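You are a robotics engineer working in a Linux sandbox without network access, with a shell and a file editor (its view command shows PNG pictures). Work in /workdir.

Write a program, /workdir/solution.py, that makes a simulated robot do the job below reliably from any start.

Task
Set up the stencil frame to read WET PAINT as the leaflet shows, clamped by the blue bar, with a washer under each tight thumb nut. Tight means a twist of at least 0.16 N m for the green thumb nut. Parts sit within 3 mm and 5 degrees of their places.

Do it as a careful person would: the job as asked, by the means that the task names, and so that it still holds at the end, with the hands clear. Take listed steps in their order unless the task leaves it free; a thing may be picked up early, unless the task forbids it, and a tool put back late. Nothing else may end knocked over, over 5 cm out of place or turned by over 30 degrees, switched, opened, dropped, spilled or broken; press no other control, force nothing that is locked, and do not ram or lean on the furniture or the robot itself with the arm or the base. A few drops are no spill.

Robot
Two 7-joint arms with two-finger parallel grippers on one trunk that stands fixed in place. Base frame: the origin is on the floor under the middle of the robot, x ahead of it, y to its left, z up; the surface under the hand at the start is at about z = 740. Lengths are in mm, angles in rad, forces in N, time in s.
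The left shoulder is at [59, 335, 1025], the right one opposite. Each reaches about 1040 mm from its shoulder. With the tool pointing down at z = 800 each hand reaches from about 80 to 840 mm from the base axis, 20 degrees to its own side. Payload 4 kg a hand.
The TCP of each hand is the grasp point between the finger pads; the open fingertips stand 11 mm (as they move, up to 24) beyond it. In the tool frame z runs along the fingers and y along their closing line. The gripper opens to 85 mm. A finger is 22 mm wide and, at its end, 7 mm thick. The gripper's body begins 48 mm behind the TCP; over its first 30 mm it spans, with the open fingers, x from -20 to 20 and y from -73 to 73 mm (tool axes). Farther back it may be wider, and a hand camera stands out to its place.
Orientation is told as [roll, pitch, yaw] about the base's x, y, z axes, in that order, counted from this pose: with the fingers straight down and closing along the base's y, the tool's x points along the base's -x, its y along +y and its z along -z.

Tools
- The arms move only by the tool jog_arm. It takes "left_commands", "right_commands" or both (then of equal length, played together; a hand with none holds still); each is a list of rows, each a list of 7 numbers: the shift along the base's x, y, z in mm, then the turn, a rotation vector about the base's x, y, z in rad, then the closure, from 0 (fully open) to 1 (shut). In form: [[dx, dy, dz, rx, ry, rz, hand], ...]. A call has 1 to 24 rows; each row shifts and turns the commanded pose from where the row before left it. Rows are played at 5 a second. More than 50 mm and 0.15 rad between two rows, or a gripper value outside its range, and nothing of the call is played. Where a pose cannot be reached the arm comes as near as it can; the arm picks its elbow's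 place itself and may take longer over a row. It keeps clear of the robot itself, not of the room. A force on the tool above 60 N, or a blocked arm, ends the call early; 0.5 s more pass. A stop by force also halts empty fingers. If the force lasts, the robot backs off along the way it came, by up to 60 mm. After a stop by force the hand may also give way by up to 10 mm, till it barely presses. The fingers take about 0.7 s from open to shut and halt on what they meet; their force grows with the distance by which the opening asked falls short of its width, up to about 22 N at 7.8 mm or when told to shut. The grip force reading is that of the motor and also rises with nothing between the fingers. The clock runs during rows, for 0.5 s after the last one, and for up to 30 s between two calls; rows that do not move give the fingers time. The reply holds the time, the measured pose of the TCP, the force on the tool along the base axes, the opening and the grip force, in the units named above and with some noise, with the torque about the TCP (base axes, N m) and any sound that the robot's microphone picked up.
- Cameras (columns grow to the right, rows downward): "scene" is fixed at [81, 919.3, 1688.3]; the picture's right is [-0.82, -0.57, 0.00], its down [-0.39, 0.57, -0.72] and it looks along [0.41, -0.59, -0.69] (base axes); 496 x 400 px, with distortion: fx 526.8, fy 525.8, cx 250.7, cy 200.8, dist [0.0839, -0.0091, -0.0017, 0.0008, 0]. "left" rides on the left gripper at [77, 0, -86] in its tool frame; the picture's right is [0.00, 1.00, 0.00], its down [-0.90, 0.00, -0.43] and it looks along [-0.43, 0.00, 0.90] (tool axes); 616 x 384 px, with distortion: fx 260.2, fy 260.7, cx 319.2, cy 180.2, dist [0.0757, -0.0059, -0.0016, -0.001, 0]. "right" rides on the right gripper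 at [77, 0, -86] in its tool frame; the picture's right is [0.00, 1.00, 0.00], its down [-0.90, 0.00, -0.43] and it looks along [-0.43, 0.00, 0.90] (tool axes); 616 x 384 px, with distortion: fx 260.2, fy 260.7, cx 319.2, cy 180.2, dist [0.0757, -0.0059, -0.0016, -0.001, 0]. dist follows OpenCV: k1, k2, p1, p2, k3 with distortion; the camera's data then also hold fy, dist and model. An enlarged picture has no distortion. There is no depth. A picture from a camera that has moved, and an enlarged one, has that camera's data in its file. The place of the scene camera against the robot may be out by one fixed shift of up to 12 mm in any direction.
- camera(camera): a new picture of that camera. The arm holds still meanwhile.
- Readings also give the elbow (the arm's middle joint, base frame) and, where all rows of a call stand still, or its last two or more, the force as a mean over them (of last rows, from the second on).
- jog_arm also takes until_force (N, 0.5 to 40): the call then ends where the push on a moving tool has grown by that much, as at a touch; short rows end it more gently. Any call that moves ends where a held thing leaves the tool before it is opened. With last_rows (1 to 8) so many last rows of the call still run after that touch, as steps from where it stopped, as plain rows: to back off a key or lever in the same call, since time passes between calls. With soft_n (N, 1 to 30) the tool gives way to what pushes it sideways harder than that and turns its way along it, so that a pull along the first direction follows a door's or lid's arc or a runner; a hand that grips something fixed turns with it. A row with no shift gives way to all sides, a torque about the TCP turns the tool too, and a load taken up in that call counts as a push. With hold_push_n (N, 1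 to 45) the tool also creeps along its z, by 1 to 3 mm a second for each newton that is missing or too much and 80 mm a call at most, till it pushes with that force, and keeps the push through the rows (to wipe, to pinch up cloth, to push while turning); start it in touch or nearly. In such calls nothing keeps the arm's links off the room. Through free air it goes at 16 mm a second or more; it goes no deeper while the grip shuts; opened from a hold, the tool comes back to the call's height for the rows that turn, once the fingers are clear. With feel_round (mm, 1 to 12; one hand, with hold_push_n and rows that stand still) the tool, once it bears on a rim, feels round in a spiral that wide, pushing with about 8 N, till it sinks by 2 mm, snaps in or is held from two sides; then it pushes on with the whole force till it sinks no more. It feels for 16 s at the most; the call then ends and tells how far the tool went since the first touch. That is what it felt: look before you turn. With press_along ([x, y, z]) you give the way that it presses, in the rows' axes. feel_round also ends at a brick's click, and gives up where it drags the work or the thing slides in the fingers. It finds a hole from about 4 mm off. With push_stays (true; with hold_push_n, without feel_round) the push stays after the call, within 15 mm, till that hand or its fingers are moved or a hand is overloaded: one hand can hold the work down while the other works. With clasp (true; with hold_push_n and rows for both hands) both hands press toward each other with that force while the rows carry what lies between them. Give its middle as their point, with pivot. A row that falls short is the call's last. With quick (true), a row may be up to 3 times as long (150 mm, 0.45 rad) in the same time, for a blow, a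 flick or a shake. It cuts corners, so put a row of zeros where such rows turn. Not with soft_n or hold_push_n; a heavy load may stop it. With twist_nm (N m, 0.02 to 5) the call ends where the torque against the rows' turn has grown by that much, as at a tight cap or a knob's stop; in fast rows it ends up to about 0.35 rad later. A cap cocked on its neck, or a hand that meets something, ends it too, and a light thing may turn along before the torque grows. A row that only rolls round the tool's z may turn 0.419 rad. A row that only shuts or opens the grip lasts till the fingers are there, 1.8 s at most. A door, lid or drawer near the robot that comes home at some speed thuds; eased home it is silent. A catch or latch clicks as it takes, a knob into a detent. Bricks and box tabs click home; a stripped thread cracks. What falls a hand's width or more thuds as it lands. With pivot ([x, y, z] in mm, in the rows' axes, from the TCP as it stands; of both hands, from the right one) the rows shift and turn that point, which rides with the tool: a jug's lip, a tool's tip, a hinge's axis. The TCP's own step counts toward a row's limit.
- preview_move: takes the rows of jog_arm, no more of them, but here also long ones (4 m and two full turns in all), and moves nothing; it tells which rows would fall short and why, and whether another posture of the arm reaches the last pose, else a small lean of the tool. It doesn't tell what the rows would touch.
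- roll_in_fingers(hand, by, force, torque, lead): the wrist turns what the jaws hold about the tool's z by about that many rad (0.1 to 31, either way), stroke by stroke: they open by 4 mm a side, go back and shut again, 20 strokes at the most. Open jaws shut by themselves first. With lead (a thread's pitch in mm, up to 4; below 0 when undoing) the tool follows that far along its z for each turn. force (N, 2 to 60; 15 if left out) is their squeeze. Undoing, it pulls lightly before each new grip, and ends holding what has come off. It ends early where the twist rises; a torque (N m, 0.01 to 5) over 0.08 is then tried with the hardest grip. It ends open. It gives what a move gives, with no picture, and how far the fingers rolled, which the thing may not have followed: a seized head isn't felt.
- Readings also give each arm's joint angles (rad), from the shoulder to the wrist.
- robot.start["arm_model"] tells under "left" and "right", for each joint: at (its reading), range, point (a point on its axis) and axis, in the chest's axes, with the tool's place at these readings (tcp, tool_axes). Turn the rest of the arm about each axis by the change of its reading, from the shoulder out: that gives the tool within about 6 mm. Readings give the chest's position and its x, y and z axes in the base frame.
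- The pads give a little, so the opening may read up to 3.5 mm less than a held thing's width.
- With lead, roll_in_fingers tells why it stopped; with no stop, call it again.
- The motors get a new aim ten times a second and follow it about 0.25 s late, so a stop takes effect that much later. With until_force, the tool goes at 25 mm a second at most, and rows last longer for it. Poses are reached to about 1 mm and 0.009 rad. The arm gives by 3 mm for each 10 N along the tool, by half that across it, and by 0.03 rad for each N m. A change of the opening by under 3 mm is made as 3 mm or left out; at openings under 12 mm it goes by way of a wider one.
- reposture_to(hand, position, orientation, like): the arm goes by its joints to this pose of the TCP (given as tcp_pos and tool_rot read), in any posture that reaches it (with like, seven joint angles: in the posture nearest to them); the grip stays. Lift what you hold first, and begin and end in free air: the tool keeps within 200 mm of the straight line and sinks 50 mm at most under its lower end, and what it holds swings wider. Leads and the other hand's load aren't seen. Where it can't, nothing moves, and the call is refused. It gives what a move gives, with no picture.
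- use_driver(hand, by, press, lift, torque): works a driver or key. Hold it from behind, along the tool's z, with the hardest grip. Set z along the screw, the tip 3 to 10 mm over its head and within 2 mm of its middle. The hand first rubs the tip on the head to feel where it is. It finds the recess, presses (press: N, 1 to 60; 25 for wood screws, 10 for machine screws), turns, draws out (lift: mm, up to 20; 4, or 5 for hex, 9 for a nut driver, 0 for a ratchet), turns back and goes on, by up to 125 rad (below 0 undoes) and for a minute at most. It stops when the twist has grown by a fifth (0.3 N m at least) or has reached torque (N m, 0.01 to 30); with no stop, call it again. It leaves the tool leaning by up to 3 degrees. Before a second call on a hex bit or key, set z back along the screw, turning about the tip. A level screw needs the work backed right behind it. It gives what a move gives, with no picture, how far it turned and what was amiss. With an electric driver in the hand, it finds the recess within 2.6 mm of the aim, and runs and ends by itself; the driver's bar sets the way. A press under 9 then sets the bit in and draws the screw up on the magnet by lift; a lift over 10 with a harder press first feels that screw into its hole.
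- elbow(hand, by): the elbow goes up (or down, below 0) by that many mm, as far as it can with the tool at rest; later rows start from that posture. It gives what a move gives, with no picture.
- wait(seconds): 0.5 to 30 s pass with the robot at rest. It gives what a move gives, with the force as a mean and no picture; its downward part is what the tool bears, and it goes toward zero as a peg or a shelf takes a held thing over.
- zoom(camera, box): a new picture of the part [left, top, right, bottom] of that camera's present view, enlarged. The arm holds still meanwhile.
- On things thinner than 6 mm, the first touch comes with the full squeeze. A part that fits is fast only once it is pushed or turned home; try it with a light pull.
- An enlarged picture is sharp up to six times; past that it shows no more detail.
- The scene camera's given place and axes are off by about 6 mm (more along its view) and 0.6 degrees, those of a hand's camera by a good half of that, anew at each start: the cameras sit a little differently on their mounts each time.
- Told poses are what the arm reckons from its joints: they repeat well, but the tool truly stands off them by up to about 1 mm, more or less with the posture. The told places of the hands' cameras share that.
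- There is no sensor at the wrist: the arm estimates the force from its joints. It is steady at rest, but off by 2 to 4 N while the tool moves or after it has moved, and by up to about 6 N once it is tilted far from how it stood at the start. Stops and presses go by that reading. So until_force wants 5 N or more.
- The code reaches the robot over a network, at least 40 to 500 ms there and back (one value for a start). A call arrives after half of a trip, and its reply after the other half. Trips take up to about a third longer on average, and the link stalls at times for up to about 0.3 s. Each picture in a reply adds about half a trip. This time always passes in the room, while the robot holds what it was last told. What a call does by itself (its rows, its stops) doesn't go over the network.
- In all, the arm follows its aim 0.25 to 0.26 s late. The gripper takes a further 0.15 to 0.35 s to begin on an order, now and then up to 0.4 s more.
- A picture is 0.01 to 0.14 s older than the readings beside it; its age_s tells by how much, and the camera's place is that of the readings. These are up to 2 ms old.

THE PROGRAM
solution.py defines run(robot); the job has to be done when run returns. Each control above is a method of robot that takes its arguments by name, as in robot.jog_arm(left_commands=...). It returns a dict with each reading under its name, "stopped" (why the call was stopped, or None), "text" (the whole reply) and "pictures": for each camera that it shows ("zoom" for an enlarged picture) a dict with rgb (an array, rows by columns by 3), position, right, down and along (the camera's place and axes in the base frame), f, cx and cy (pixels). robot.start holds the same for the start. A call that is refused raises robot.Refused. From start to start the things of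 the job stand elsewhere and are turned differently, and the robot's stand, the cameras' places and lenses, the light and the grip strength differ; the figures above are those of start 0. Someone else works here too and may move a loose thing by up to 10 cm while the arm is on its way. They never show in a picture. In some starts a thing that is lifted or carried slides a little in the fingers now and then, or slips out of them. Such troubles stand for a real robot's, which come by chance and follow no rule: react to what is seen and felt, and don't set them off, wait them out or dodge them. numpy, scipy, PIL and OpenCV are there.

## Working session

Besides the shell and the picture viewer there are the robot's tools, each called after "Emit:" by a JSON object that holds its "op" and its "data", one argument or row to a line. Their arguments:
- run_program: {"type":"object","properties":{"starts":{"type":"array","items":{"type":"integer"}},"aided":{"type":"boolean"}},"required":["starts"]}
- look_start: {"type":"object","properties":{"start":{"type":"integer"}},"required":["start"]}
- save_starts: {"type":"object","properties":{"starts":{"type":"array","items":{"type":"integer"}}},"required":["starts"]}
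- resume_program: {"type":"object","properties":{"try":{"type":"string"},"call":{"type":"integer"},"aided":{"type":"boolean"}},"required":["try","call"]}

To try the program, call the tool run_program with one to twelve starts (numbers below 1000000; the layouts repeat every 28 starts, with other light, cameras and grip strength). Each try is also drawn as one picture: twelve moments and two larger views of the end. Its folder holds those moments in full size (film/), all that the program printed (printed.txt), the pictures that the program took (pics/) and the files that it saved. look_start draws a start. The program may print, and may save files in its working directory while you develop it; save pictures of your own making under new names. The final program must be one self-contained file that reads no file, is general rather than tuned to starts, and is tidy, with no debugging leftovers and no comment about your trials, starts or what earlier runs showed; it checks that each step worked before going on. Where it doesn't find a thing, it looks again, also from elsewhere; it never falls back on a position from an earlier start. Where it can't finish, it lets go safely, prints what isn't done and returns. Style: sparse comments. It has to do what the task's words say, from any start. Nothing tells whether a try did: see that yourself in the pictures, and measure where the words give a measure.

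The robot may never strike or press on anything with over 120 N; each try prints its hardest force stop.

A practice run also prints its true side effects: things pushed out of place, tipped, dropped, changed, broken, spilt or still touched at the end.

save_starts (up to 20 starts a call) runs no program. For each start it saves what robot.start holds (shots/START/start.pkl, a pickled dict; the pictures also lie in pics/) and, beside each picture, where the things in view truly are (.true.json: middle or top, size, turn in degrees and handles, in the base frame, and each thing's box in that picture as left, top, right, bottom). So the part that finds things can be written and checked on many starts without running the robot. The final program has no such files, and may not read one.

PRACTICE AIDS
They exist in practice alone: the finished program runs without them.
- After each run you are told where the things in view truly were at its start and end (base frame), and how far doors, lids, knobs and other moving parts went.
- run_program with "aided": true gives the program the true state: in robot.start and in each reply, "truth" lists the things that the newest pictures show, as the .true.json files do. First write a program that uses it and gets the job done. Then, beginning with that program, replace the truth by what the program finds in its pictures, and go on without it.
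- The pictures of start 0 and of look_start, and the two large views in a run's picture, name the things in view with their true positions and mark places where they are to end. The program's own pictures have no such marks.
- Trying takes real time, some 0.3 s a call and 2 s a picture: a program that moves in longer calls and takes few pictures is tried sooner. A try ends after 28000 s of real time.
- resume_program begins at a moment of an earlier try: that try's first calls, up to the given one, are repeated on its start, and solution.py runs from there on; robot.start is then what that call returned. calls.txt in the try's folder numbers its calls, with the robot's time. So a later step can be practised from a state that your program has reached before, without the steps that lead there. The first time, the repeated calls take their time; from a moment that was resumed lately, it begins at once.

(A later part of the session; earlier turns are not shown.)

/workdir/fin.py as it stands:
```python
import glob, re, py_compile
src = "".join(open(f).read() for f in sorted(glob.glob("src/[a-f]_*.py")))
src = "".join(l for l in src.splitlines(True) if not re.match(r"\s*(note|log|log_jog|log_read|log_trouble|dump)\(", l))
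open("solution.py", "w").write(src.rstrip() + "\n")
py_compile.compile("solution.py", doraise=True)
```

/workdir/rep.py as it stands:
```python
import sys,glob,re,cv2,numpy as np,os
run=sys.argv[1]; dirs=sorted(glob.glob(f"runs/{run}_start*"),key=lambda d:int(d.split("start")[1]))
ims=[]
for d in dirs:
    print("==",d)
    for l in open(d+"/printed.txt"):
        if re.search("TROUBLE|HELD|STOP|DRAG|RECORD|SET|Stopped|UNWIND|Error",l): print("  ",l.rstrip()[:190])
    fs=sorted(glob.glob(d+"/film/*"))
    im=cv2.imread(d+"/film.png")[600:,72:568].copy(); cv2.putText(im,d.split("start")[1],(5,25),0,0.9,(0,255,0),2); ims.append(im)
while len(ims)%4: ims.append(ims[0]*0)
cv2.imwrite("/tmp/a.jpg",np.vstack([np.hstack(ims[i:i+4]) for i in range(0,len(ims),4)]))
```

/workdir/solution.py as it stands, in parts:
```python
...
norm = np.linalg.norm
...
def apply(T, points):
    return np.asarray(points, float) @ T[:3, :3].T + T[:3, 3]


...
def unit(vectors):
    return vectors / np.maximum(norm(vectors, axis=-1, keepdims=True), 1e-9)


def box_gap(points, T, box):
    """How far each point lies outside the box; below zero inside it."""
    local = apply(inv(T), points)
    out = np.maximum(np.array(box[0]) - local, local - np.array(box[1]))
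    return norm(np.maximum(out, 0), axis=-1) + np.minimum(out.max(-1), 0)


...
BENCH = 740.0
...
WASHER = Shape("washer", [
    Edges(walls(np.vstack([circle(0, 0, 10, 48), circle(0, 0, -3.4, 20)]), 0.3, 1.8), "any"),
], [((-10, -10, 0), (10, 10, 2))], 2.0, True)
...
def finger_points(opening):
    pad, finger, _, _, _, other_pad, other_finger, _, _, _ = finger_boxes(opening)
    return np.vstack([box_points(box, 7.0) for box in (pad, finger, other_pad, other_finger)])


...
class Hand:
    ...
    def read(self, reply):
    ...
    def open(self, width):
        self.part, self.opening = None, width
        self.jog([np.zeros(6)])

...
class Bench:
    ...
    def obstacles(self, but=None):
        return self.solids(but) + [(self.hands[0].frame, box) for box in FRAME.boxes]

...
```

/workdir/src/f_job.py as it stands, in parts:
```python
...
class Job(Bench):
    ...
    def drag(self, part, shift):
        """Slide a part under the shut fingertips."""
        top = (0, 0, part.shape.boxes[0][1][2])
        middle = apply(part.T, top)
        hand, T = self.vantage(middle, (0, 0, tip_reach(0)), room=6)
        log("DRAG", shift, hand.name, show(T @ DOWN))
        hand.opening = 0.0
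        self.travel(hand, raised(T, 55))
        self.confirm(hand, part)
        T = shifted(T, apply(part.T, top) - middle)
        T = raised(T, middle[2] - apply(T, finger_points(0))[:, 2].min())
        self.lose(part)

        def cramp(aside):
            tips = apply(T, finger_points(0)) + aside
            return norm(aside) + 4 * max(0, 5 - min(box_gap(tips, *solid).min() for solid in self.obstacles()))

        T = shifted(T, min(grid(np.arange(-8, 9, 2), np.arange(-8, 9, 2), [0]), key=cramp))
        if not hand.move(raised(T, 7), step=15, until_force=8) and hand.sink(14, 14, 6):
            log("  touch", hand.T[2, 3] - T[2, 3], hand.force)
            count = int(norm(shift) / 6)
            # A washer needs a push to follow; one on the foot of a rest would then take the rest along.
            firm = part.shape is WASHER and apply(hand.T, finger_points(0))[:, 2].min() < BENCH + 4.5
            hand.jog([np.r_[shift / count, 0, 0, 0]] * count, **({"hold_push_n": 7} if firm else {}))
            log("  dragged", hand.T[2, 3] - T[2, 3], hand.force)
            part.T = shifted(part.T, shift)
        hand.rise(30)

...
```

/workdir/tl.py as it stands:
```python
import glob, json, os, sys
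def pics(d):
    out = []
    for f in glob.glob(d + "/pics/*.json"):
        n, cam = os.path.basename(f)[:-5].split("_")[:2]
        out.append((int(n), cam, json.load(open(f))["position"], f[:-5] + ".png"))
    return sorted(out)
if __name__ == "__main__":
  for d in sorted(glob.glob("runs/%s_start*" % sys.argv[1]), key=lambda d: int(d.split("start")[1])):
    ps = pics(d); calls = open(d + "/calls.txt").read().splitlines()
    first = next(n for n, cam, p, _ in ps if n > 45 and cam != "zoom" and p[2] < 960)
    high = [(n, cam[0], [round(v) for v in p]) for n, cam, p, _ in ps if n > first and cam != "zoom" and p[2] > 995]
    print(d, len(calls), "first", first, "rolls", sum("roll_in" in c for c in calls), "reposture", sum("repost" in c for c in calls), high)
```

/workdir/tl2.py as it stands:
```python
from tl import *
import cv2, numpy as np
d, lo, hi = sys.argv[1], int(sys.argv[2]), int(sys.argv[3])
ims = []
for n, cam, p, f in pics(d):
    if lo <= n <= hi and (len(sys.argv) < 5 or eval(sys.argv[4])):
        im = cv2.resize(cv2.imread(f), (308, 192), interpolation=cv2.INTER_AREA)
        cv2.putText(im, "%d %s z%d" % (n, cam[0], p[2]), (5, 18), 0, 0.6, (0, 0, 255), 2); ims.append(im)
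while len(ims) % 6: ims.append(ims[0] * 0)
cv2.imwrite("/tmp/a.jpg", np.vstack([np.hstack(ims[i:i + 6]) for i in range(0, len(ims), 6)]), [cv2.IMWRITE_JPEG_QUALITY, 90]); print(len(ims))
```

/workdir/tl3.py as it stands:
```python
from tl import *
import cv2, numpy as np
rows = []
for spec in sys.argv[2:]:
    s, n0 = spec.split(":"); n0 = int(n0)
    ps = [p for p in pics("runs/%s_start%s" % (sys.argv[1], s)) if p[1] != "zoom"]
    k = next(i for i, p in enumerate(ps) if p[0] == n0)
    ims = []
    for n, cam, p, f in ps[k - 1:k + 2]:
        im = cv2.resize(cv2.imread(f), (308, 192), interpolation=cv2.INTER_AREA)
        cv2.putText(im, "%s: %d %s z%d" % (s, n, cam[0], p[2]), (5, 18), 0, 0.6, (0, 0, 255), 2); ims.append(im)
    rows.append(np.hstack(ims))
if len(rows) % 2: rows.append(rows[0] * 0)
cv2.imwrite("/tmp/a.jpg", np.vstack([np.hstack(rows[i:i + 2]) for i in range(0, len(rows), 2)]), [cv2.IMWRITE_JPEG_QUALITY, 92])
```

```bash
cd /workdir && python - <<'E'
p='src/f_job.py'; s=open(p).read()
def sub(a,b):
    global s
    assert s.count(a)==1,a
    s=s.replace(a,b)
sub('''        top = (0, 0, part.shape.boxes[0][1][2])
        middle = apply(part.T, top)
''','''        top, start = (0, 0, part.shape.boxes[0][1][2]), np.zeros(3)
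        if part.key == "nut":  # it lags, and tips if the fingertips get ahead of its middle
            shift, start = min(norm(shift), 30) * unit(shift), -6 * unit(shift)
        middle = apply(part.T, top)
''')
sub('''            return norm(aside) + 4 * max(0, 5 - min(box_gap(tips, *solid).min() for solid in self.obstacles()))
''','''            return norm(aside - start) + 4 * max(0, 5 - min(box_gap(tips, *solid).min() for solid in self.obstacles()))
''')
sub('''            # A washer needs a push to follow; one on the foot of a rest would then take the rest along.
            firm = part.shape is WASHER and apply(hand.T, finger_points(0))[:, 2].min() < BENCH + 4.5
''','''            # A part needs a push to follow, but a washer on the foot of a rest would then take the rest along.
            firm = part.shape is not WASHER or apply(hand.T, finger_points(0))[:, 2].min() < BENCH + 4.5
''')
open(p,'w').write(s)
E
python fin.py && diff sol_067.py solution.py; awk 'length>120' solution.py | wc -l; cp solution.py sol_072.py; cp -r src src_bak11
```

```text
1324c1324,1326
<         top = (0, 0, part.shape.boxes[0][1][2])
---
>         top, start = (0, 0, part.shape.boxes[0][1][2]), np.zeros(3)
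>         if part.key == "nut":  # it lags, and tips if the fingertips get ahead of its middle
>             shift, start = min(norm(shift), 30) * unit(shift), -6 * unit(shift)
1336c1338
<             return norm(aside) + 4 * max(0, 5 - min(box_gap(tips, *solid).min() for solid in self.obstacles()))
---
>             return norm(aside - start) + 4 * max(0, 5 - min(box_gap(tips, *solid).min() for solid in self.obstacles()))
1341,1342c1343,1344
<             # A washer needs a push to follow; one on the foot of a rest would then take the rest along.
<             firm = part.shape is WASHER and apply(hand.T, finger_points(0))[:, 2].min() < BENCH + 4.5
---
>             # A part needs a push to follow, but a washer on the foot of a rest would then take the rest along.
>             firm = part.shape is not WASHER or apply(hand.T, finger_points(0))[:, 2].min() < BENCH + 4.5
0
```

Emit:
{"op": "run_program", "data": {
  "starts": [86,87,88,89,49,50,51,52,53,54,55,112]
}}

```text
start 86: the program ran to its end; ended at 1190 s after 523 calls; force stops 0; side effects: none; picture: runs/072_start86/film.png
truly, at the start (base frame, mm): stencil frame middle [622.0, 143.0, 761.0], turned -89.0 degrees; letter stencil middle [754.0, 18.0, 748.0], turned -93.0 degrees; letter stencil middle [732.0, 309.0, 748.0], turned -87.0 degrees; letter stencil middle [759.0, -162.0, 748.0], turned 53.0 degrees; blank stencil middle [742.0, 165.0, 748.0], turned -91.0 degrees; letter stencil middle [754.0, 489.0, 748.0], turned 80.0 degrees; letter stencil middle [734.0, -76.0, 748.0], turned -64.0 degrees; letter stencil middle [731.0, 237.0, 748.0], turned -115.0 degrees; letter stencil middle [737.0, 397.0, 748.0], turned -96.0 degrees; letter stencil middle [747.0, 102.0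, 748.0], turned 96.0 degrees; blue clamp bar middle [536.0, 65.0, 746.0], turned -92.0 degrees; steel washer middle [638.0, 411.0, 757.0], turned 80.0 degrees; steel washer middle [650.0, -151.0, 757.0], turned 78.0 degrees; green thumb nut middle [601.0, 486.0, 748.0], turned 116.0 degrees; green thumb nut middle [598.0, -133.0, 748.0], turned 90.0 degrees; orange end disc middle [570.0, -290.0, 745.0], turned 90.0 degrees
truly, at the end (base frame, mm): stencil frame middle [622.0, 143.0, 761.0], turned -89.0 degrees; letter stencil middle [617.0, 291.0, 759.0], turned -89.0 degrees; letter stencil middle [619.0, 253.0, 759.0], turned -89.0 degrees; letter stencil middle [625.0, -5.0, 759.0], turned -89.0 degrees; blank stencil middle [620.0, 180.0, 759.0], turned -89.0 degrees; letter stencil middle [621.0, 143.0, 759.0], turned -89.0 degrees; letter stencil middle [622.0, 106.0, 759.0], turned -89.0 degrees; letter stencil middle [623.0, 69.0, 759.0], turned -89.0 degrees; letter stencil middle [624.0, 32.0, 759.0], turned -89.0 degrees; letter stencil middle [620.0, 216.0, 759.0], turned -89.0 degrees; blue clamp bar middle [640.0, 144.0, 759.0], turned 91.0 degrees; green thumb nut middle [635.0, 333.0, 775.0], turned 67.0 degrees; green thumb nut middle [644.0, -47.0, 775.0], turned -164.0 degrees; orange end disc middle [570.0, -290.0, 745.0], turned 90.0 degrees; washer rest middle [650.0, -151.0, 748.0], turned -102.0 degrees; washer rest middle [638.0, 411.0, 748.0], turned -100.0 degrees

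start 87: the program ran to its end; ended at 1209 s after 504 calls; force stops 0; side effects: none; picture: runs/072_start87/film.png
truly, at the start (base frame, mm): stencil frame middle [613.0, 160.0, 761.0], turned -90.0 degrees; letter stencil middle [739.0, 23.0, 748.0], turned -90.0 degrees; letter stencil middle [730.0, 292.0, 748.0], turned -84.0 degrees; letter stencil middle [598.0, -190.0, 748.0], turned 37.0 degrees; blank stencil middle [729.0, 163.0, 748.0], turned -106.0 degrees; letter stencil middle [685.0, 523.0, 748.0], turned -95.0 degrees; letter stencil middle [748.0, -66.0, 748.0], turned -93.0 degrees; letter stencil middle [741.0, 230.0, 748.0], turned -87.0 degrees; letter stencil middle [769.0, 387.0, 748.0], turned 51.0 degrees; letter stencil middle [719.0, 90.0, 748.0], turned -105.0 degrees; blue clamp bar middle [508.0, 174.0, 746.0], turned -98.0 degrees; steel washer middle [649.0, 465.0, 757.0], turned 90.0 degrees; steel washer middle [725.0, -132.0, 757.0], turned 99.0 degrees; green thumb nut middle [593.0, 465.0, 748.0], turned -179.0 degrees; green thumb nut middle [639.0, -114.0, 748.0], turned 4.0 degrees; washer rest middle [649.0, 465.0, 748.0], turned -90.0 degrees
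truly, at the end (base frame, mm): stencil frame middle [613.0, 160.0, 761.0], turned -90.0 degrees; letter stencil middle [613.0, 308.0, 759.0], turned -90.0 degrees; letter stencil middle [613.0, 272.0, 759.0], turned -90.0 degrees; letter stencil middle [614.0, 13.0, 759.0], turned -90.0 degrees; blank stencil middle [613.0, 197.0, 759.0], turned -90.0 degrees; letter stencil middle [613.0, 161.0, 759.0], turned -90.0 degrees; letter stencil middle [613.0, 124.0, 759.0], turned -90.0 degrees; letter stencil middle [613.0, 86.0, 759.0], turned -90.0 degrees; letter stencil middle [613.0, 49.0, 759.0], turned -90.0 degrees; letter stencil middle [613.0, 235.0, 759.0], turned -90.0 degrees; blue clamp bar middle [631.0, 160.0, 759.0], turned 90.0 degrees; steel washer middle [631.0, 350.0, 766.0], turned 2.0 degrees; green thumb nut middle [630.0, 350.0, 775.0], turned -118.0 degrees; green thumb nut middle [631.0, -30.0, 775.0], turned -26.0 degrees; washer rest middle [649.0, 465.0, 748.0], turned -90.0 degrees; orange end disc middle [570.0, -290.0, 745.0], turned 90.0 degrees

start 88: the program ran to its end; ended at 1266 s after 617 calls; force stops 0; side effects: none; picture: runs/072_start88/film.png
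truly, at the start (base frame, mm): stencil frame middle [563.0, 210.0, 761.0], turned -90.0 degrees; letter stencil middle [682.0, 72.0, 748.0], turned -92.0 degrees; letter stencil middle [674.0, 354.0, 748.0], turned -89.0 degrees; letter stencil middle [855.0, -39.0, 748.0], turned -160.0 degrees; blank stencil middle [668.0, 199.0, 748.0], turned -87.0 degrees; letter stencil middle [599.0, 535.0, 748.0], turned 84.0 degrees; letter stencil middle [673.0, -52.0, 748.0], turned -13.0 degrees; letter stencil middle [675.0, 289.0, 748.0], turned -95.0 degrees; letter stencil middle [684.0, 457.0, 748.0], turned 174.0 degrees; letter stencil middle [685.0, 137.0, 748.0], turned -84.0 degrees; blue clamp bar middle [465.0, 230.0, 746.0], turned -93.0 degrees; steel washer middle [532.0, 467.0, 757.0], turned 111.0 degrees; steel washer middle [574.0, -96.0, 757.0], turned 89.0 degrees; green thumb nut middle [442.0, 530.0, 748.0], turned 144.0 degrees; green thumb nut middle [502.0, -49.0, 748.0], turned 107.0 degrees; orange end disc middle [520.0, -240.0, 745.0], turned 90.0 degrees
truly, at the end (base frame, mm): stencil frame middle [562.0, 210.0, 761.0], turned -90.0 degrees; letter stencil middle [561.0, 359.0, 759.0], turned -90.0 degrees; letter stencil middle [562.0, 322.0, 759.0], turned -90.0 degrees; letter stencil middle [562.0, 62.0, 759.0], turned -90.0 degrees; blank stencil middle [562.0, 247.0, 759.0], turned -90.0 degrees; letter stencil middle [562.0, 210.0, 759.0], turned -90.0 degrees; letter stencil middle [562.0, 174.0, 759.0], turned -90.0 degrees; letter stencil middle [562.0, 136.0, 759.0], turned -90.0 degrees; letter stencil middle [562.0, 99.0, 759.0], turned -90.0 degrees; letter stencil middle [562.0, 284.0, 759.0], turned -90.0 degrees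; blue clamp bar middle [580.0, 210.0, 759.0], turned 90.0 degrees; steel washer middle [579.0, 400.0, 766.0], turned 0.0 degrees; green thumb nut middle [578.0, 400.0, 775.0], turned 4.0 degrees; green thumb nut middle [581.0, 20.0, 775.0], turned 153.0 degrees; orange end disc middle [520.0, -240.0, 745.0], turned 90.0 degrees; washer rest middle [574.0, -96.0, 748.0], turned -91.0 degrees

start 89: the program ran to its end; ended at 1166 s after 533 calls; force stops 0; side effects: none; picture: runs/072_start89/film.png
truly, at the start (base frame, mm): stencil frame middle [607.0, 184.0, 761.0], turned -89.0 degrees; letter stencil middle [740.0, 13.0, 748.0], turned -83.0 degrees; letter stencil middle [718.0, 289.0, 748.0], turned -81.0 degrees; letter stencil middle [788.0, -196.0, 748.0], turned -118.0 degrees; blank stencil middle [735.0, 153.0, 748.0], turned -100.0 degrees; letter stencil middle [711.0, 490.0, 748.0], turned 4.0 degrees; letter stencil middle [736.0, -53.0, 748.0], turned -97.0 degrees; letter stencil middle [718.0, 222.0, 748.0], turned -80.0 degrees; letter stencil middle [758.0, 387.0, 748.0], turned 104.0 degrees; letter stencil middle [715.0, 74.0, 748.0], turned 97.0 degrees; blue clamp bar middle [499.0, 166.0, 746.0], turned -81.0 degrees; steel washer middle [520.0, 443.0, 757.0], turned 68.0 degrees; steel washer middle [556.0, -135.0, 757.0], turned 89.0 degrees; green thumb nut middle [557.0, 506.0, 748.0], turned 53.0 degrees; green thumb nut middle [640.0, -104.0, 748.0], turned -61.0 degrees; washer rest middle [556.0, -135.0, 748.0], turned -91.0 degrees
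truly, at the end (base frame, mm): stencil frame middle [606.0, 183.0, 761.0], turned -89.0 degrees; letter stencil middle [603.0, 332.0, 759.0], turned -89.0 degrees; letter stencil middle [603.0, 295.0, 759.0], turned -89.0 degrees; letter stencil middle [609.0, 36.0, 759.0], turned -89.0 degrees; blank stencil middle [605.0, 221.0, 759.0], turned -89.0 degrees; letter stencil middle [606.0, 184.0, 759.0], turned -89.0 degrees; letter stencil middle [607.0, 147.0, 759.0], turned -89.0 degrees; letter stencil middle [608.0, 110.0, 759.0], turned -89.0 degrees; letter stencil middle [609.0, 73.0, 759.0], turned -89.0 degrees; letter stencil middle [605.0, 258.0, 759.0], turned -89.0 degrees; blue clamp bar middle [624.0, 184.0, 759.0], turned -89.0 degrees; steel washer middle [620.0, 373.0, 766.0], turned 1.0 degrees; green thumb nut middle [620.0, 374.0, 775.0], turned 116.0 degrees; green thumb nut middle [628.0, -6.0, 775.0], turned 40.0 degrees; washer rest middle [555.0, -135.0, 748.0], turned -91.0 degrees; washer rest middle [520.0, 443.0, 748.0], turned -112.0 degrees

start 49: the program ran to its end; ended at 1115 s after 516 calls; force stops 0; side effects: none; picture: runs/072_start49/film.png
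truly, at the start (base frame, mm): stencil frame middle [613.0, 150.0, 761.0], turned -91.0 degrees; letter stencil middle [732.0, 21.0, 748.0], turned -103.0 degrees; letter stencil middle [705.0, 303.0, 748.0], turned 7.0 degrees; letter stencil middle [759.0, -205.0, 748.0], turned 126.0 degrees; blank stencil middle [752.0, 169.0, 748.0], turned -86.0 degrees; letter stencil middle [670.0, 545.0, 748.0], turned 139.0 degrees; letter stencil middle [746.0, -79.0, 748.0], turned -105.0 degrees; letter stencil middle [721.0, 229.0, 748.0], turned -90.0 degrees; letter stencil middle [803.0, 423.0, 748.0], turned 56.0 degrees; letter stencil middle [725.0, 98.0, 748.0], turned -92.0 degrees; blue clamp bar middle [499.0, 143.0, 746.0], turned -84.0 degrees; steel washer middle [702.0, 425.0, 757.0], turned 77.0 degrees; steel washer middle [559.0, -153.0, 757.0], turned 71.0 degrees; green thumb nut middle [514.0, 391.0, 748.0], turned 82.0 degrees; green thumb nut middle [591.0, -93.0, 748.0], turned -97.0 degrees; orange end disc middle [570.0, -290.0, 745.0], turned 90.0 degrees
truly, at the end (base frame, mm): stencil frame middle [612.0, 150.0, 761.0], turned -91.0 degrees; letter stencil middle [617.0, 298.0, 759.0], turned -92.0 degrees; letter stencil middle [615.0, 261.0, 759.0], turned -92.0 degrees; letter stencil middle [609.0, 2.0, 759.0], turned -92.0 degrees; blank stencil middle [613.0, 187.0, 759.0], turned -91.0 degrees; letter stencil middle [613.0, 150.0, 759.0], turned -91.0 degrees; letter stencil middle [611.0, 113.0, 759.0], turned -92.0 degrees; letter stencil middle [611.0, 76.0, 759.0], turned -91.0 degrees; letter stencil middle [610.0, 39.0, 759.0], turned -91.0 degrees; letter stencil middle [614.0, 224.0, 759.0], turned -92.0 degrees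; blue clamp bar middle [631.0, 148.0, 759.0], turned 88.0 degrees; steel washer middle [626.0, -40.0, 766.0], turned -2.0 degrees; green thumb nut middle [635.0, 339.0, 775.0], turned 150.0 degrees; green thumb nut middle [626.0, -41.0, 775.0], turned -171.0 degrees; orange end disc middle [570.0, -290.0, 745.0], turned 90.0 degrees; narrow blue ring middle [580.0, -375.0, 746.0], turned 90.0 degrees

start 50: the program ran to its end; ended at 1045 s after 471 calls; force stops 0; side effects: none; picture: runs/072_start50/film.png
truly, at the start (base frame, mm): stencil frame middle [613.0, 160.0, 761.0], turned -90.0 degrees; letter stencil middle [718.0, 24.0, 748.0], turned -94.0 degrees; letter stencil middle [715.0, 295.0, 748.0], turned -119.0 degrees; letter stencil middle [803.0, -125.0, 748.0], turned -123.0 degrees; blank stencil middle [730.0, 173.0, 748.0], turned -92.0 degrees; letter stencil middle [788.0, 516.0, 748.0], turned -97.0 degrees; letter stencil middle [733.0, -36.0, 748.0], turned -86.0 degrees; letter stencil middle [735.0, 229.0, 748.0], turned -92.0 degrees; letter stencil middle [729.0, 368.0, 748.0], turned -98.0 degrees; letter stencil middle [732.0, 98.0, 748.0], turned -76.0 degrees; blue clamp bar middle [511.0, 153.0, 746.0], turned -88.0 degrees; steel washer middle [608.0, 475.0, 757.0], turned 64.0 degrees; steel washer middle [516.0, -121.0, 757.0], turned 69.0 degrees; green thumb nut middle [437.0, 343.0, 748.0], turned -65.0 degrees; green thumb nut middle [573.0, -168.0, 748.0], turned 83.0 degrees; washer rest middle [516.0, -121.0, 748.0], turned -111.0 degrees
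truly, at the end (base frame, mm): stencil frame middle [612.0, 160.0, 761.0], turned -90.0 degrees; letter stencil middle [612.0, 309.0, 759.0], turned -90.0 degrees; letter stencil middle [612.0, 272.0, 759.0], turned -90.0 degrees; letter stencil middle [612.0, 12.0, 759.0], turned -90.0 degrees; blank stencil middle [612.0, 198.0, 759.0], turned -90.0 degrees; letter stencil middle [613.0, 161.0, 759.0], turned -90.0 degrees; letter stencil middle [613.0, 124.0, 759.0], turned -90.0 degrees; letter stencil middle [613.0, 86.0, 759.0], turned -90.0 degrees; letter stencil middle [613.0, 50.0, 759.0], turned -90.0 degrees; letter stencil middle [613.0, 234.0, 759.0], turned -90.0 degrees; blue clamp bar middle [630.0, 160.0, 759.0], turned 90.0 degrees; steel washer middle [631.0, 350.0, 766.0], turned 179.0 degrees; green thumb nut middle [630.0, 350.0, 775.0], turned -119.0 degrees; green thumb nut middle [631.0, -30.0, 775.0], turned 6.0 degrees; washer rest middle [516.0, -121.0, 748.0], turned -111.0 degrees; orange end disc middle [570.0, -290.0, 745.0], turned 90.0 degrees

start 51: the program ran to its end; ended at 1335 s after 558 calls; force stops 0; side effects: none; picture: runs/072_start51/film.png
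truly, at the start (base frame, mm): stencil frame middle [563.0, 136.0, 761.0], turned -91.0 degrees; letter stencil middle [696.0, -18.0, 748.0], turned -88.0 degrees; letter stencil middle [704.0, 250.0, 748.0], turned -78.0 degrees; letter stencil middle [670.0, -209.0, 748.0], turned -28.0 degrees; blank stencil middle [701.0, 113.0, 748.0], turned -97.0 degrees; letter stencil middle [732.0, 493.0, 748.0], turned -9.0 degrees; letter stencil middle [650.0, -105.0, 748.0], turned 4.0 degrees; letter stencil middle [670.0, 180.0, 748.0], turned -92.0 degrees; letter stencil middle [693.0, 384.0, 748.0], turned -170.0 degrees; letter stencil middle [700.0, 41.0, 748.0], turned -79.0 degrees; blue clamp bar middle [446.0, 40.0, 746.0], turned -81.0 degrees; steel washer middle [618.0, 406.0, 757.0], turned 67.0 degrees; steel washer middle [585.0, -142.0, 757.0], turned 104.0 degrees; green thumb nut middle [553.0, 401.0, 748.0], turned -8.0 degrees; green thumb nut middle [532.0, -197.0, 748.0], turned 93.0 degrees; washer rest middle [585.0, -142.0, 748.0], turned -76.0 degrees
truly, at the end (base frame, mm): stencil frame middle [564.0, 136.0, 761.0], turned -91.0 degrees; letter stencil middle [567.0, 285.0, 759.0], turned -91.0 degrees; letter stencil middle [566.0, 247.0, 759.0], turned -91.0 degrees; letter stencil middle [561.0, -11.0, 759.0], turned -92.0 degrees; blank stencil middle [564.0, 173.0, 759.0], turned -92.0 degrees; letter stencil middle [563.0, 137.0, 759.0], turned -92.0 degrees; letter stencil middle [563.0, 99.0, 759.0], turned -92.0 degrees; letter stencil middle [563.0, 62.0, 759.0], turned -92.0 degrees; letter stencil middle [562.0, 25.0, 759.0], turned -91.0 degrees; letter stencil middle [565.0, 210.0, 759.0], turned -91.0 degrees;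 blue clamp bar middle [583.0, 137.0, 759.0], turned -91.0 degrees; green thumb nut middle [586.0, 326.0, 775.0], turned -50.0 degrees; green thumb nut middle [578.0, -54.0, 775.0], turned 158.0 degrees; washer rest middle [585.0, -142.0, 748.0], turned -76.0 degrees; orange end disc middle [520.0, -340.0, 745.0], turned 90.0 degrees; short black spacer middle [605.0, -340.0, 745.0], turned 90.0 degrees

start 52: the program ran to its end; ended at 1193 s after 521 calls; force stops 0; side effects: none; picture: runs/072_start52/film.png
truly, at the start (base frame, mm): stencil frame middle [572.0, 86.0, 761.0], turned -93.0 degrees; letter stencil middle [682.0, -28.0, 748.0], turned -92.0 degrees; letter stencil middle [685.0, 256.0, 748.0], turned -89.0 degrees; letter stencil middle [752.0, -230.0, 748.0], turned -116.0 degrees; blank stencil middle [691.0, 113.0, 748.0], turned -90.0 degrees; letter stencil middle [741.0, 428.0, 748.0], turned -34.0 degrees; letter stencil middle [695.0, -134.0, 748.0], turned -103.0 degrees; letter stencil middle [691.0, 199.0, 748.0], turned -94.0 degrees; letter stencil middle [673.0, 350.0, 748.0], turned -88.0 degrees; letter stencil middle [685.0, 37.0, 748.0], turned -90.0 degrees; blue clamp bar middle [478.0, 104.0, 746.0], turned -89.0 degrees; steel washer middle [592.0, 392.0, 757.0], turned 87.0 degrees; steel washer middle [575.0, -187.0, 757.0], turned 91.0 degrees; green thumb nut middle [492.0, 369.0, 748.0], turned -21.0 degrees; green thumb nut middle [486.0, -225.0, 748.0], turned 1.0 degrees; washer rest middle [575.0, -187.0, 748.0], turned -89.0 degrees
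truly, at the end (base frame, mm): stencil frame middle [571.0, 86.0, 761.0], turned -93.0 degrees; letter stencil middle [578.0, 234.0, 759.0], turned -93.0 degrees; letter stencil middle [575.0, 197.0, 759.0], turned -93.0 degrees; letter stencil middle [563.0, -63.0, 759.0], turned -93.0 degrees; blank stencil middle [572.0, 123.0, 759.0], turned -93.0 degrees; letter stencil middle [571.0, 86.0, 759.0], turned -93.0 degrees; letter stencil middle [569.0, 49.0, 759.0], turned -93.0 degrees; letter stencil middle [567.0, 12.0, 759.0], turned -93.0 degrees; letter stencil middle [565.0, -25.0, 759.0], turned -93.0 degrees; letter stencil middle [575.0, 160.0, 759.0], turned -93.0 degrees; blue clamp bar middle [589.0, 85.0, 759.0], turned -93.0 degrees; steel washer middle [598.0, 274.0, 766.0], turned -3.0 degrees; steel washer middle [580.0, -105.0, 766.0], turned 177.0 degrees; green thumb nut middle [598.0, 274.0, 775.0], turned -78.0 degrees; green thumb nut middle [580.0, -105.0, 775.0], turned -70.0 degrees; washer rest middle [575.0, -187.0, 748.0], turned -89.0 degrees

start 53: the program ran to its end; ended at 1177 s after 531 calls; force stops 0; side effects: none; picture: runs/072_start53/film.png
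truly, at the start (base frame, mm): stencil frame middle [615.0, 162.0, 761.0], turned -89.0 degrees; letter stencil middle [735.0, 26.0, 748.0], turned -90.0 degrees; letter stencil middle [719.0, 299.0, 748.0], turned -92.0 degrees; letter stencil middle [625.0, -189.0, 748.0], turned -160.0 degrees; blank stencil middle [738.0, 158.0, 748.0], turned -92.0 degrees; letter stencil middle [743.0, 452.0, 748.0], turned 36.0 degrees; letter stencil middle [725.0, -53.0, 748.0], turned -77.0 degrees; letter stencil middle [729.0, 234.0, 748.0], turned -77.0 degrees; letter stencil middle [723.0, 362.0, 748.0], turned -86.0 degrees; letter stencil middle [730.0, 88.0, 748.0], turned -102.0 degrees; blue clamp bar middle [488.0, 119.0, 746.0], turned -93.0 degrees; steel washer middle [645.0, 446.0, 757.0], turned 81.0 degrees; steel washer middle [642.0, -89.0, 757.0], turned 90.0 degrees; green thumb nut middle [488.0, 362.0, 748.0], turned -43.0 degrees; green thumb nut middle [514.0, -139.0, 748.0], turned 138.0 degrees; orange end disc middle [570.0, -290.0, 745.0], turned 90.0 degrees
truly, at the end (base frame, mm): stencil frame middle [615.0, 163.0, 761.0], turned -89.0 degrees; letter stencil middle [613.0, 311.0, 759.0], turned -89.0 degrees; letter stencil middle [614.0, 274.0, 759.0], turned -90.0 degrees; letter stencil middle [617.0, 15.0, 759.0], turned -88.0 degrees; blank stencil middle [615.0, 200.0, 759.0], turned -90.0 degrees; letter stencil middle [615.0, 163.0, 759.0], turned -89.0 degrees; letter stencil middle [616.0, 126.0, 759.0], turned -89.0 degrees; letter stencil middle [617.0, 89.0, 759.0], turned -90.0 degrees; letter stencil middle [617.0, 52.0, 759.0], turned -89.0 degrees; letter stencil middle [614.0, 237.0, 759.0], turned -89.0 degrees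; blue clamp bar middle [633.0, 163.0, 759.0], turned 91.0 degrees; steel washer middle [631.0, 353.0, 766.0], turned 1.0 degrees; steel washer middle [636.0, -26.0, 766.0], turned 0.0 degrees; green thumb nut middle [631.0, 353.0, 775.0], turned -91.0 degrees; green thumb nut middle [636.0, -27.0, 775.0], turned -99.0 degrees; orange end disc middle [570.0, -290.0, 745.0], turned 90.0 degrees

start 54: the program ran to its end; ended at 1292 s after 555 calls; force stops 0; side effects: none; picture: runs/072_start54/film.png
truly, at the start (base frame, mm): stencil frame middle [617.0, 179.0, 761.0], turned -86.0 degrees; letter stencil middle [745.0, 26.0, 748.0], turned 99.0 degrees; letter stencil middle [742.0, 309.0, 748.0], turned -82.0 degrees; letter stencil middle [765.0, -152.0, 748.0], turned 40.0 degrees; blank stencil middle [748.0, 160.0, 748.0], turned -78.0 degrees; letter stencil middle [866.0, 449.0, 748.0], turned -119.0 degrees; letter stencil middle [737.0, -68.0, 748.0], turned -82.0 degrees; letter stencil middle [748.0, 225.0, 748.0], turned -91.0 degrees; letter stencil middle [753.0, 380.0, 748.0], turned -85.0 degrees; letter stencil middle [753.0, 97.0, 748.0], turned -95.0 degrees; blue clamp bar middle [485.0, 76.0, 746.0], turned 91.0 degrees; steel washer middle [666.0, 457.0, 757.0], turned 75.0 degrees; steel washer middle [610.0, -155.0, 757.0], turned 123.0 degrees; green thumb nut middle [505.0, 446.0, 748.0], turned 17.0 degrees; green thumb nut middle [605.0, -87.0, 748.0], turned 98.0 degrees; washer rest middle [610.0, -155.0, 748.0], turned -57.0 degrees
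truly, at the end (base frame, mm): stencil frame middle [617.0, 179.0, 761.0], turned -86.0 degrees; letter stencil middle [607.0, 327.0, 759.0], turned -86.0 degrees; letter stencil middle [608.0, 290.0, 759.0], turned -86.0 degrees; letter stencil middle [628.0, 32.0, 759.0], turned -86.0 degrees; blank stencil middle [614.0, 217.0, 759.0], turned -86.0 degrees; letter stencil middle [617.0, 179.0, 759.0], turned -85.0 degrees; letter stencil middle [620.0, 142.0, 759.0], turned -86.0 degrees; letter stencil middle [622.0, 106.0, 759.0], turned -86.0 degrees; letter stencil middle [625.0, 69.0, 759.0], turned -86.0 degrees; letter stencil middle [611.0, 253.0, 759.0], turned -87.0 degrees; blue clamp bar middle [635.0, 181.0, 759.0], turned -86.0 degrees; green thumb nut middle [621.0, 370.0, 775.0], turned -131.0 degrees; green thumb nut middle [649.0, -9.0, 775.0], turned 151.0 degrees; washer rest middle [610.0, -155.0, 748.0], turned -57.0 degrees; orange end disc middle [570.0, -290.0, 745.0], turned 90.0 degrees; short black spacer middle [655.0, -290.0, 745.0], turned 90.0 degrees

start 55: the program ran to its end; ended at 1148 s after 537 calls; force stops 0; side effects: none; picture: runs/072_start55/film.png
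truly, at the start (base frame, mm): stencil frame middle [549.0, 90.0, 761.0], turned -90.0 degrees; letter stencil middle [711.0, -23.0, 748.0], turned -95.0 degrees; letter stencil middle [692.0, 244.0, 748.0], turned -97.0 degrees; letter stencil middle [632.0, -247.0, 748.0], turned 42.0 degrees; blank stencil middle [670.0, 105.0, 748.0], turned -90.0 degrees; letter stencil middle [767.0, 468.0, 748.0], turned -6.0 degrees; letter stencil middle [702.0, -133.0, 748.0], turned 71.0 degrees; letter stencil middle [678.0, 174.0, 748.0], turned -91.0 degrees; letter stencil middle [712.0, 349.0, 748.0], turned -57.0 degrees; letter stencil middle [694.0, 48.0, 748.0], turned -90.0 degrees; blue clamp bar middle [356.0, 127.0, 746.0], turned -61.0 degrees; steel washer middle [629.0, 365.0, 757.0], turned 113.0 degrees; steel washer middle [587.0, -156.0, 757.0], turned 96.0 degrees; green thumb nut middle [602.0, 472.0, 748.0], turned 172.0 degrees; green thumb nut middle [451.0, -99.0, 748.0], turned 89.0 degrees; washer rest middle [629.0, 365.0, 748.0], turned -67.0 degrees
truly, at the end (base frame, mm): stencil frame middle [548.0, 90.0, 761.0], turned -90.0 degrees; letter stencil middle [548.0, 238.0, 759.0], turned -90.0 degrees; letter stencil middle [549.0, 201.0, 759.0], turned -91.0 degrees; letter stencil middle [549.0, -59.0, 759.0], turned -90.0 degrees; blank stencil middle [549.0, 127.0, 759.0], turned -90.0 degrees; letter stencil middle [549.0, 90.0, 759.0], turned -90.0 degrees; letter stencil middle [548.0, 53.0, 759.0], turned -91.0 degrees; letter stencil middle [549.0, 16.0, 759.0], turned -90.0 degrees; letter stencil middle [549.0, -21.0, 759.0], turned -90.0 degrees; letter stencil middle [549.0, 164.0, 759.0], turned -90.0 degrees; blue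 clamp bar middle [567.0, 90.0, 759.0], turned -90.0 degrees; steel washer middle [567.0, 279.0, 766.0], turned 179.0 degrees; green thumb nut middle [566.0, 280.0, 775.0], turned 113.0 degrees; green thumb nut middle [566.0, -100.0, 775.0], turned 136.0 degrees; washer rest middle [629.0, 365.0, 748.0], turned -67.0 degrees; orange end disc middle [520.0, -340.0, 745.0], turned 90.0 degrees

start 112: the program ran to its end; ended at 1235 s after 578 calls; force stops 0; side effects: none; picture: runs/072_start112/film.png
truly, at the start (base frame, mm): stencil frame middle [566.0, 131.0, 761.0], turned -94.0 degrees; letter stencil middle [684.0, -20.0, 748.0], turned -97.0 degrees; letter stencil middle [683.0, 238.0, 748.0], turned -83.0 degrees; letter stencil middle [743.0, -167.0, 748.0], turned -96.0 degrees; blank stencil middle [698.0, 125.0, 748.0], turned -89.0 degrees; letter stencil middle [813.0, 348.0, 748.0], turned 72.0 degrees; letter stencil middle [683.0, -99.0, 748.0], turned -85.0 degrees; letter stencil middle [685.0, 179.0, 748.0], turned -92.0 degrees; letter stencil middle [719.0, 329.0, 748.0], turned 8.0 degrees; letter stencil middle [698.0, 48.0, 748.0], turned -82.0 degrees; blue clamp bar middle [376.0, 69.0, 746.0], turned 101.0 degrees; steel washer middle [611.0, 423.0, 757.0], turned 82.0 degrees; steel washer middle [496.0, -147.0, 757.0], turned 90.0 degrees; green thumb nut middle [613.0, 509.0, 748.0], turned -25.0 degrees; green thumb nut middle [544.0, -200.0, 748.0], turned -59.0 degrees; washer rest middle [496.0, -147.0, 748.0], turned -90.0 degrees
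truly, at the end (base frame, mm): stencil frame middle [565.0, 131.0, 761.0], turned -94.0 degrees; letter stencil middle [575.0, 279.0, 759.0], turned -94.0 degrees; letter stencil middle [573.0, 242.0, 759.0], turned -94.0 degrees; letter stencil middle [556.0, -17.0, 759.0], turned -94.0 degrees; blank stencil middle [567.0, 169.0, 759.0], turned -94.0 degrees; letter stencil middle [565.0, 131.0, 759.0], turned -93.0 degrees; letter stencil middle [563.0, 94.0, 759.0], turned -94.0 degrees; letter stencil middle [561.0, 57.0, 759.0], turned -94.0 degrees; letter stencil middle [559.0, 21.0, 759.0], turned -94.0 degrees; letter stencil middle [570.0, 205.0, 759.0], turned -94.0 degrees; blue clamp bar middle [584.0, 130.0, 759.0], turned 86.0 degrees; green thumb nut middle [595.0, 320.0, 775.0], turned -88.0 degrees; green thumb nut middle [571.0, -59.0, 775.0], turned 56.0 degrees; washer rest middle [496.0, -147.0, 748.0], turned -90.0 degrees; orange end disc middle [520.0, -340.0, 745.0], turned 90.0 degrees; short black spacer middle [605.0, -340.0, 745.0], turned 90.0 degrees
```

```bash
cd /workdir && python rep.py 072 >/dev/null; python tl.py 072; for d in runs/072_start*; do echo -n "$d $(wc -c < $d/printed.txt); "; done
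```

```text
runs/072_start49 516 first 66 rolls 18 reposture 0 []
runs/072_start50 471 first 67 rolls 19 reposture 0 []
runs/072_start51 558 first 72 rolls 20 reposture 0 []
runs/072_start52 521 first 69 rolls 18 reposture 0 []
runs/072_start53 531 first 67 rolls 20 reposture 0 [(75, 'l', [687, -11, 1027]), (207, 'l', [734, 484, 1030])]
runs/072_start54 555 first 72 rolls 19 reposture 0 [(407, 'l', [458, 393, 1101]), (417, 'l', [313, 388, 1116]), (424, 'l', [266, 156, 1116]), (430, 'l', [429, 145, 1092])]
runs/072_start55 537 first 69 rolls 19 reposture 0 [(315, 'r', [666, -197, 1026])]
runs/072_start86 523 first 68 rolls 19 reposture 0 [(76, 'l', [696, -20, 1025]), (240, 'l', [650, 189, 1017])]
runs/072_start87 504 first 69 rolls 19 reposture 0 []
runs/072_start88 617 first 69 rolls 19 reposture 0 [(192, 'l', [617, 548, 1026]), (317, 'r', [405, 16, 1026]), (499, 'l', [429, 468, 1026]), (520, 'l', [416, 281, 1026]), (541, 'l', [414, 290, 1026]), (578, 'r', [486, -109, 1026])]
runs/072_start89 533 first 70 rolls 19 reposture 0 []
runs/072_start112 578 first 70 rolls 18 reposture 0 [(145, 'l', [664, 11, 1028]), (214, 'l', [776, 287, 1024]), (226, 'l', [705, 362, 1024])]
runs/072_start112 0; runs/072_start49 0; runs/072_start50 0; runs/072_start51 0; runs/072_start52 0; runs/072_start53 0; runs/072_start54 0; runs/072_start55 0; runs/072_start86 0; runs/072_start87 0; runs/072_start88 0; runs/072_start89 0; 
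```

View /tmp/a.jpg

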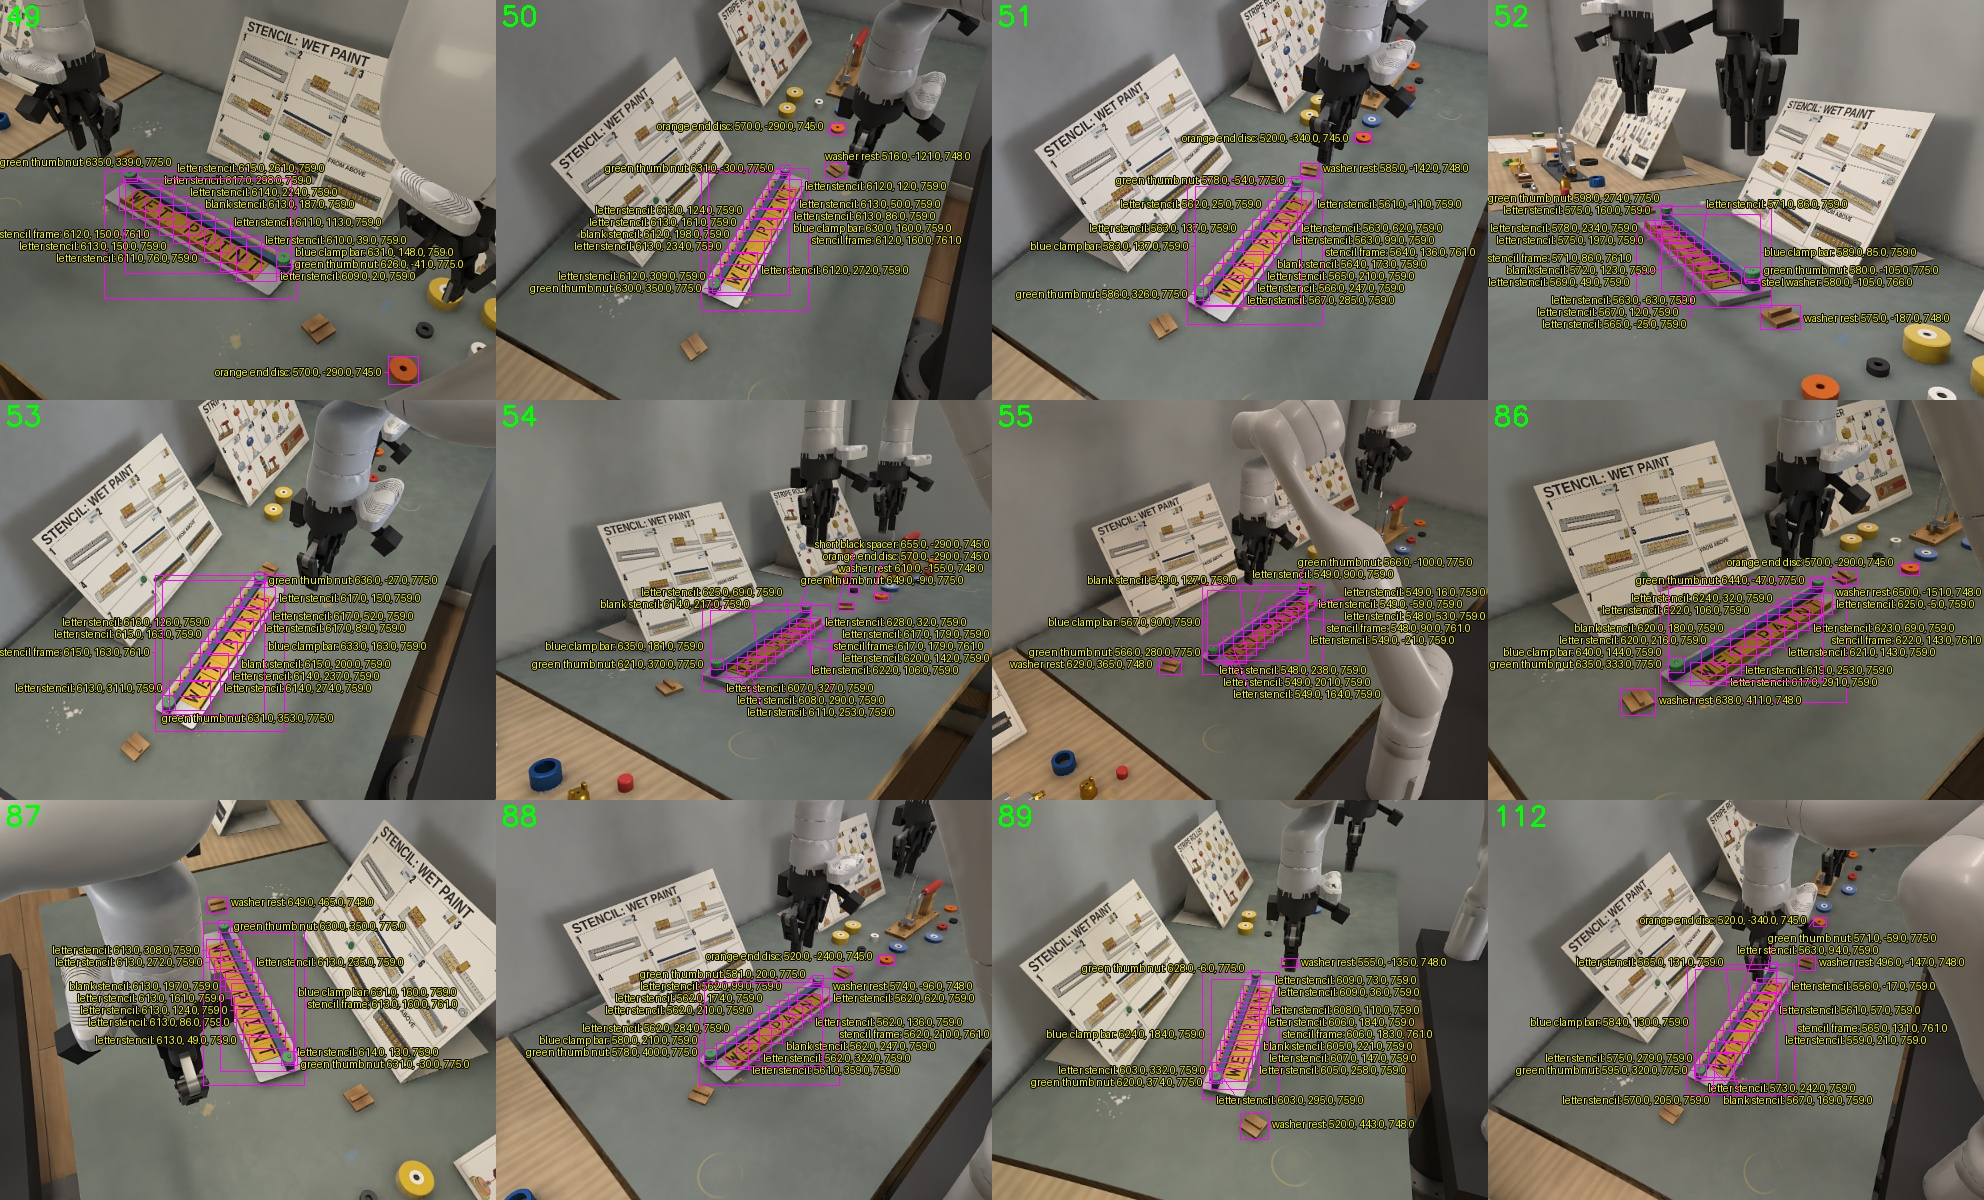

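```bash
cd /workdir && python tl3.py 072 53:75 53:207 55:315 86:76 86:240 88:192 88:317 88:499 88:520 88:541 88:578 112:145 112:214 112:226 && cp /tmp/a.jpg /tmp/c.jpg; python tl2.py runs/072_start88 485 612 && cp /tmp/a.jpg /tmp/b.jpg
```

```text
42
```

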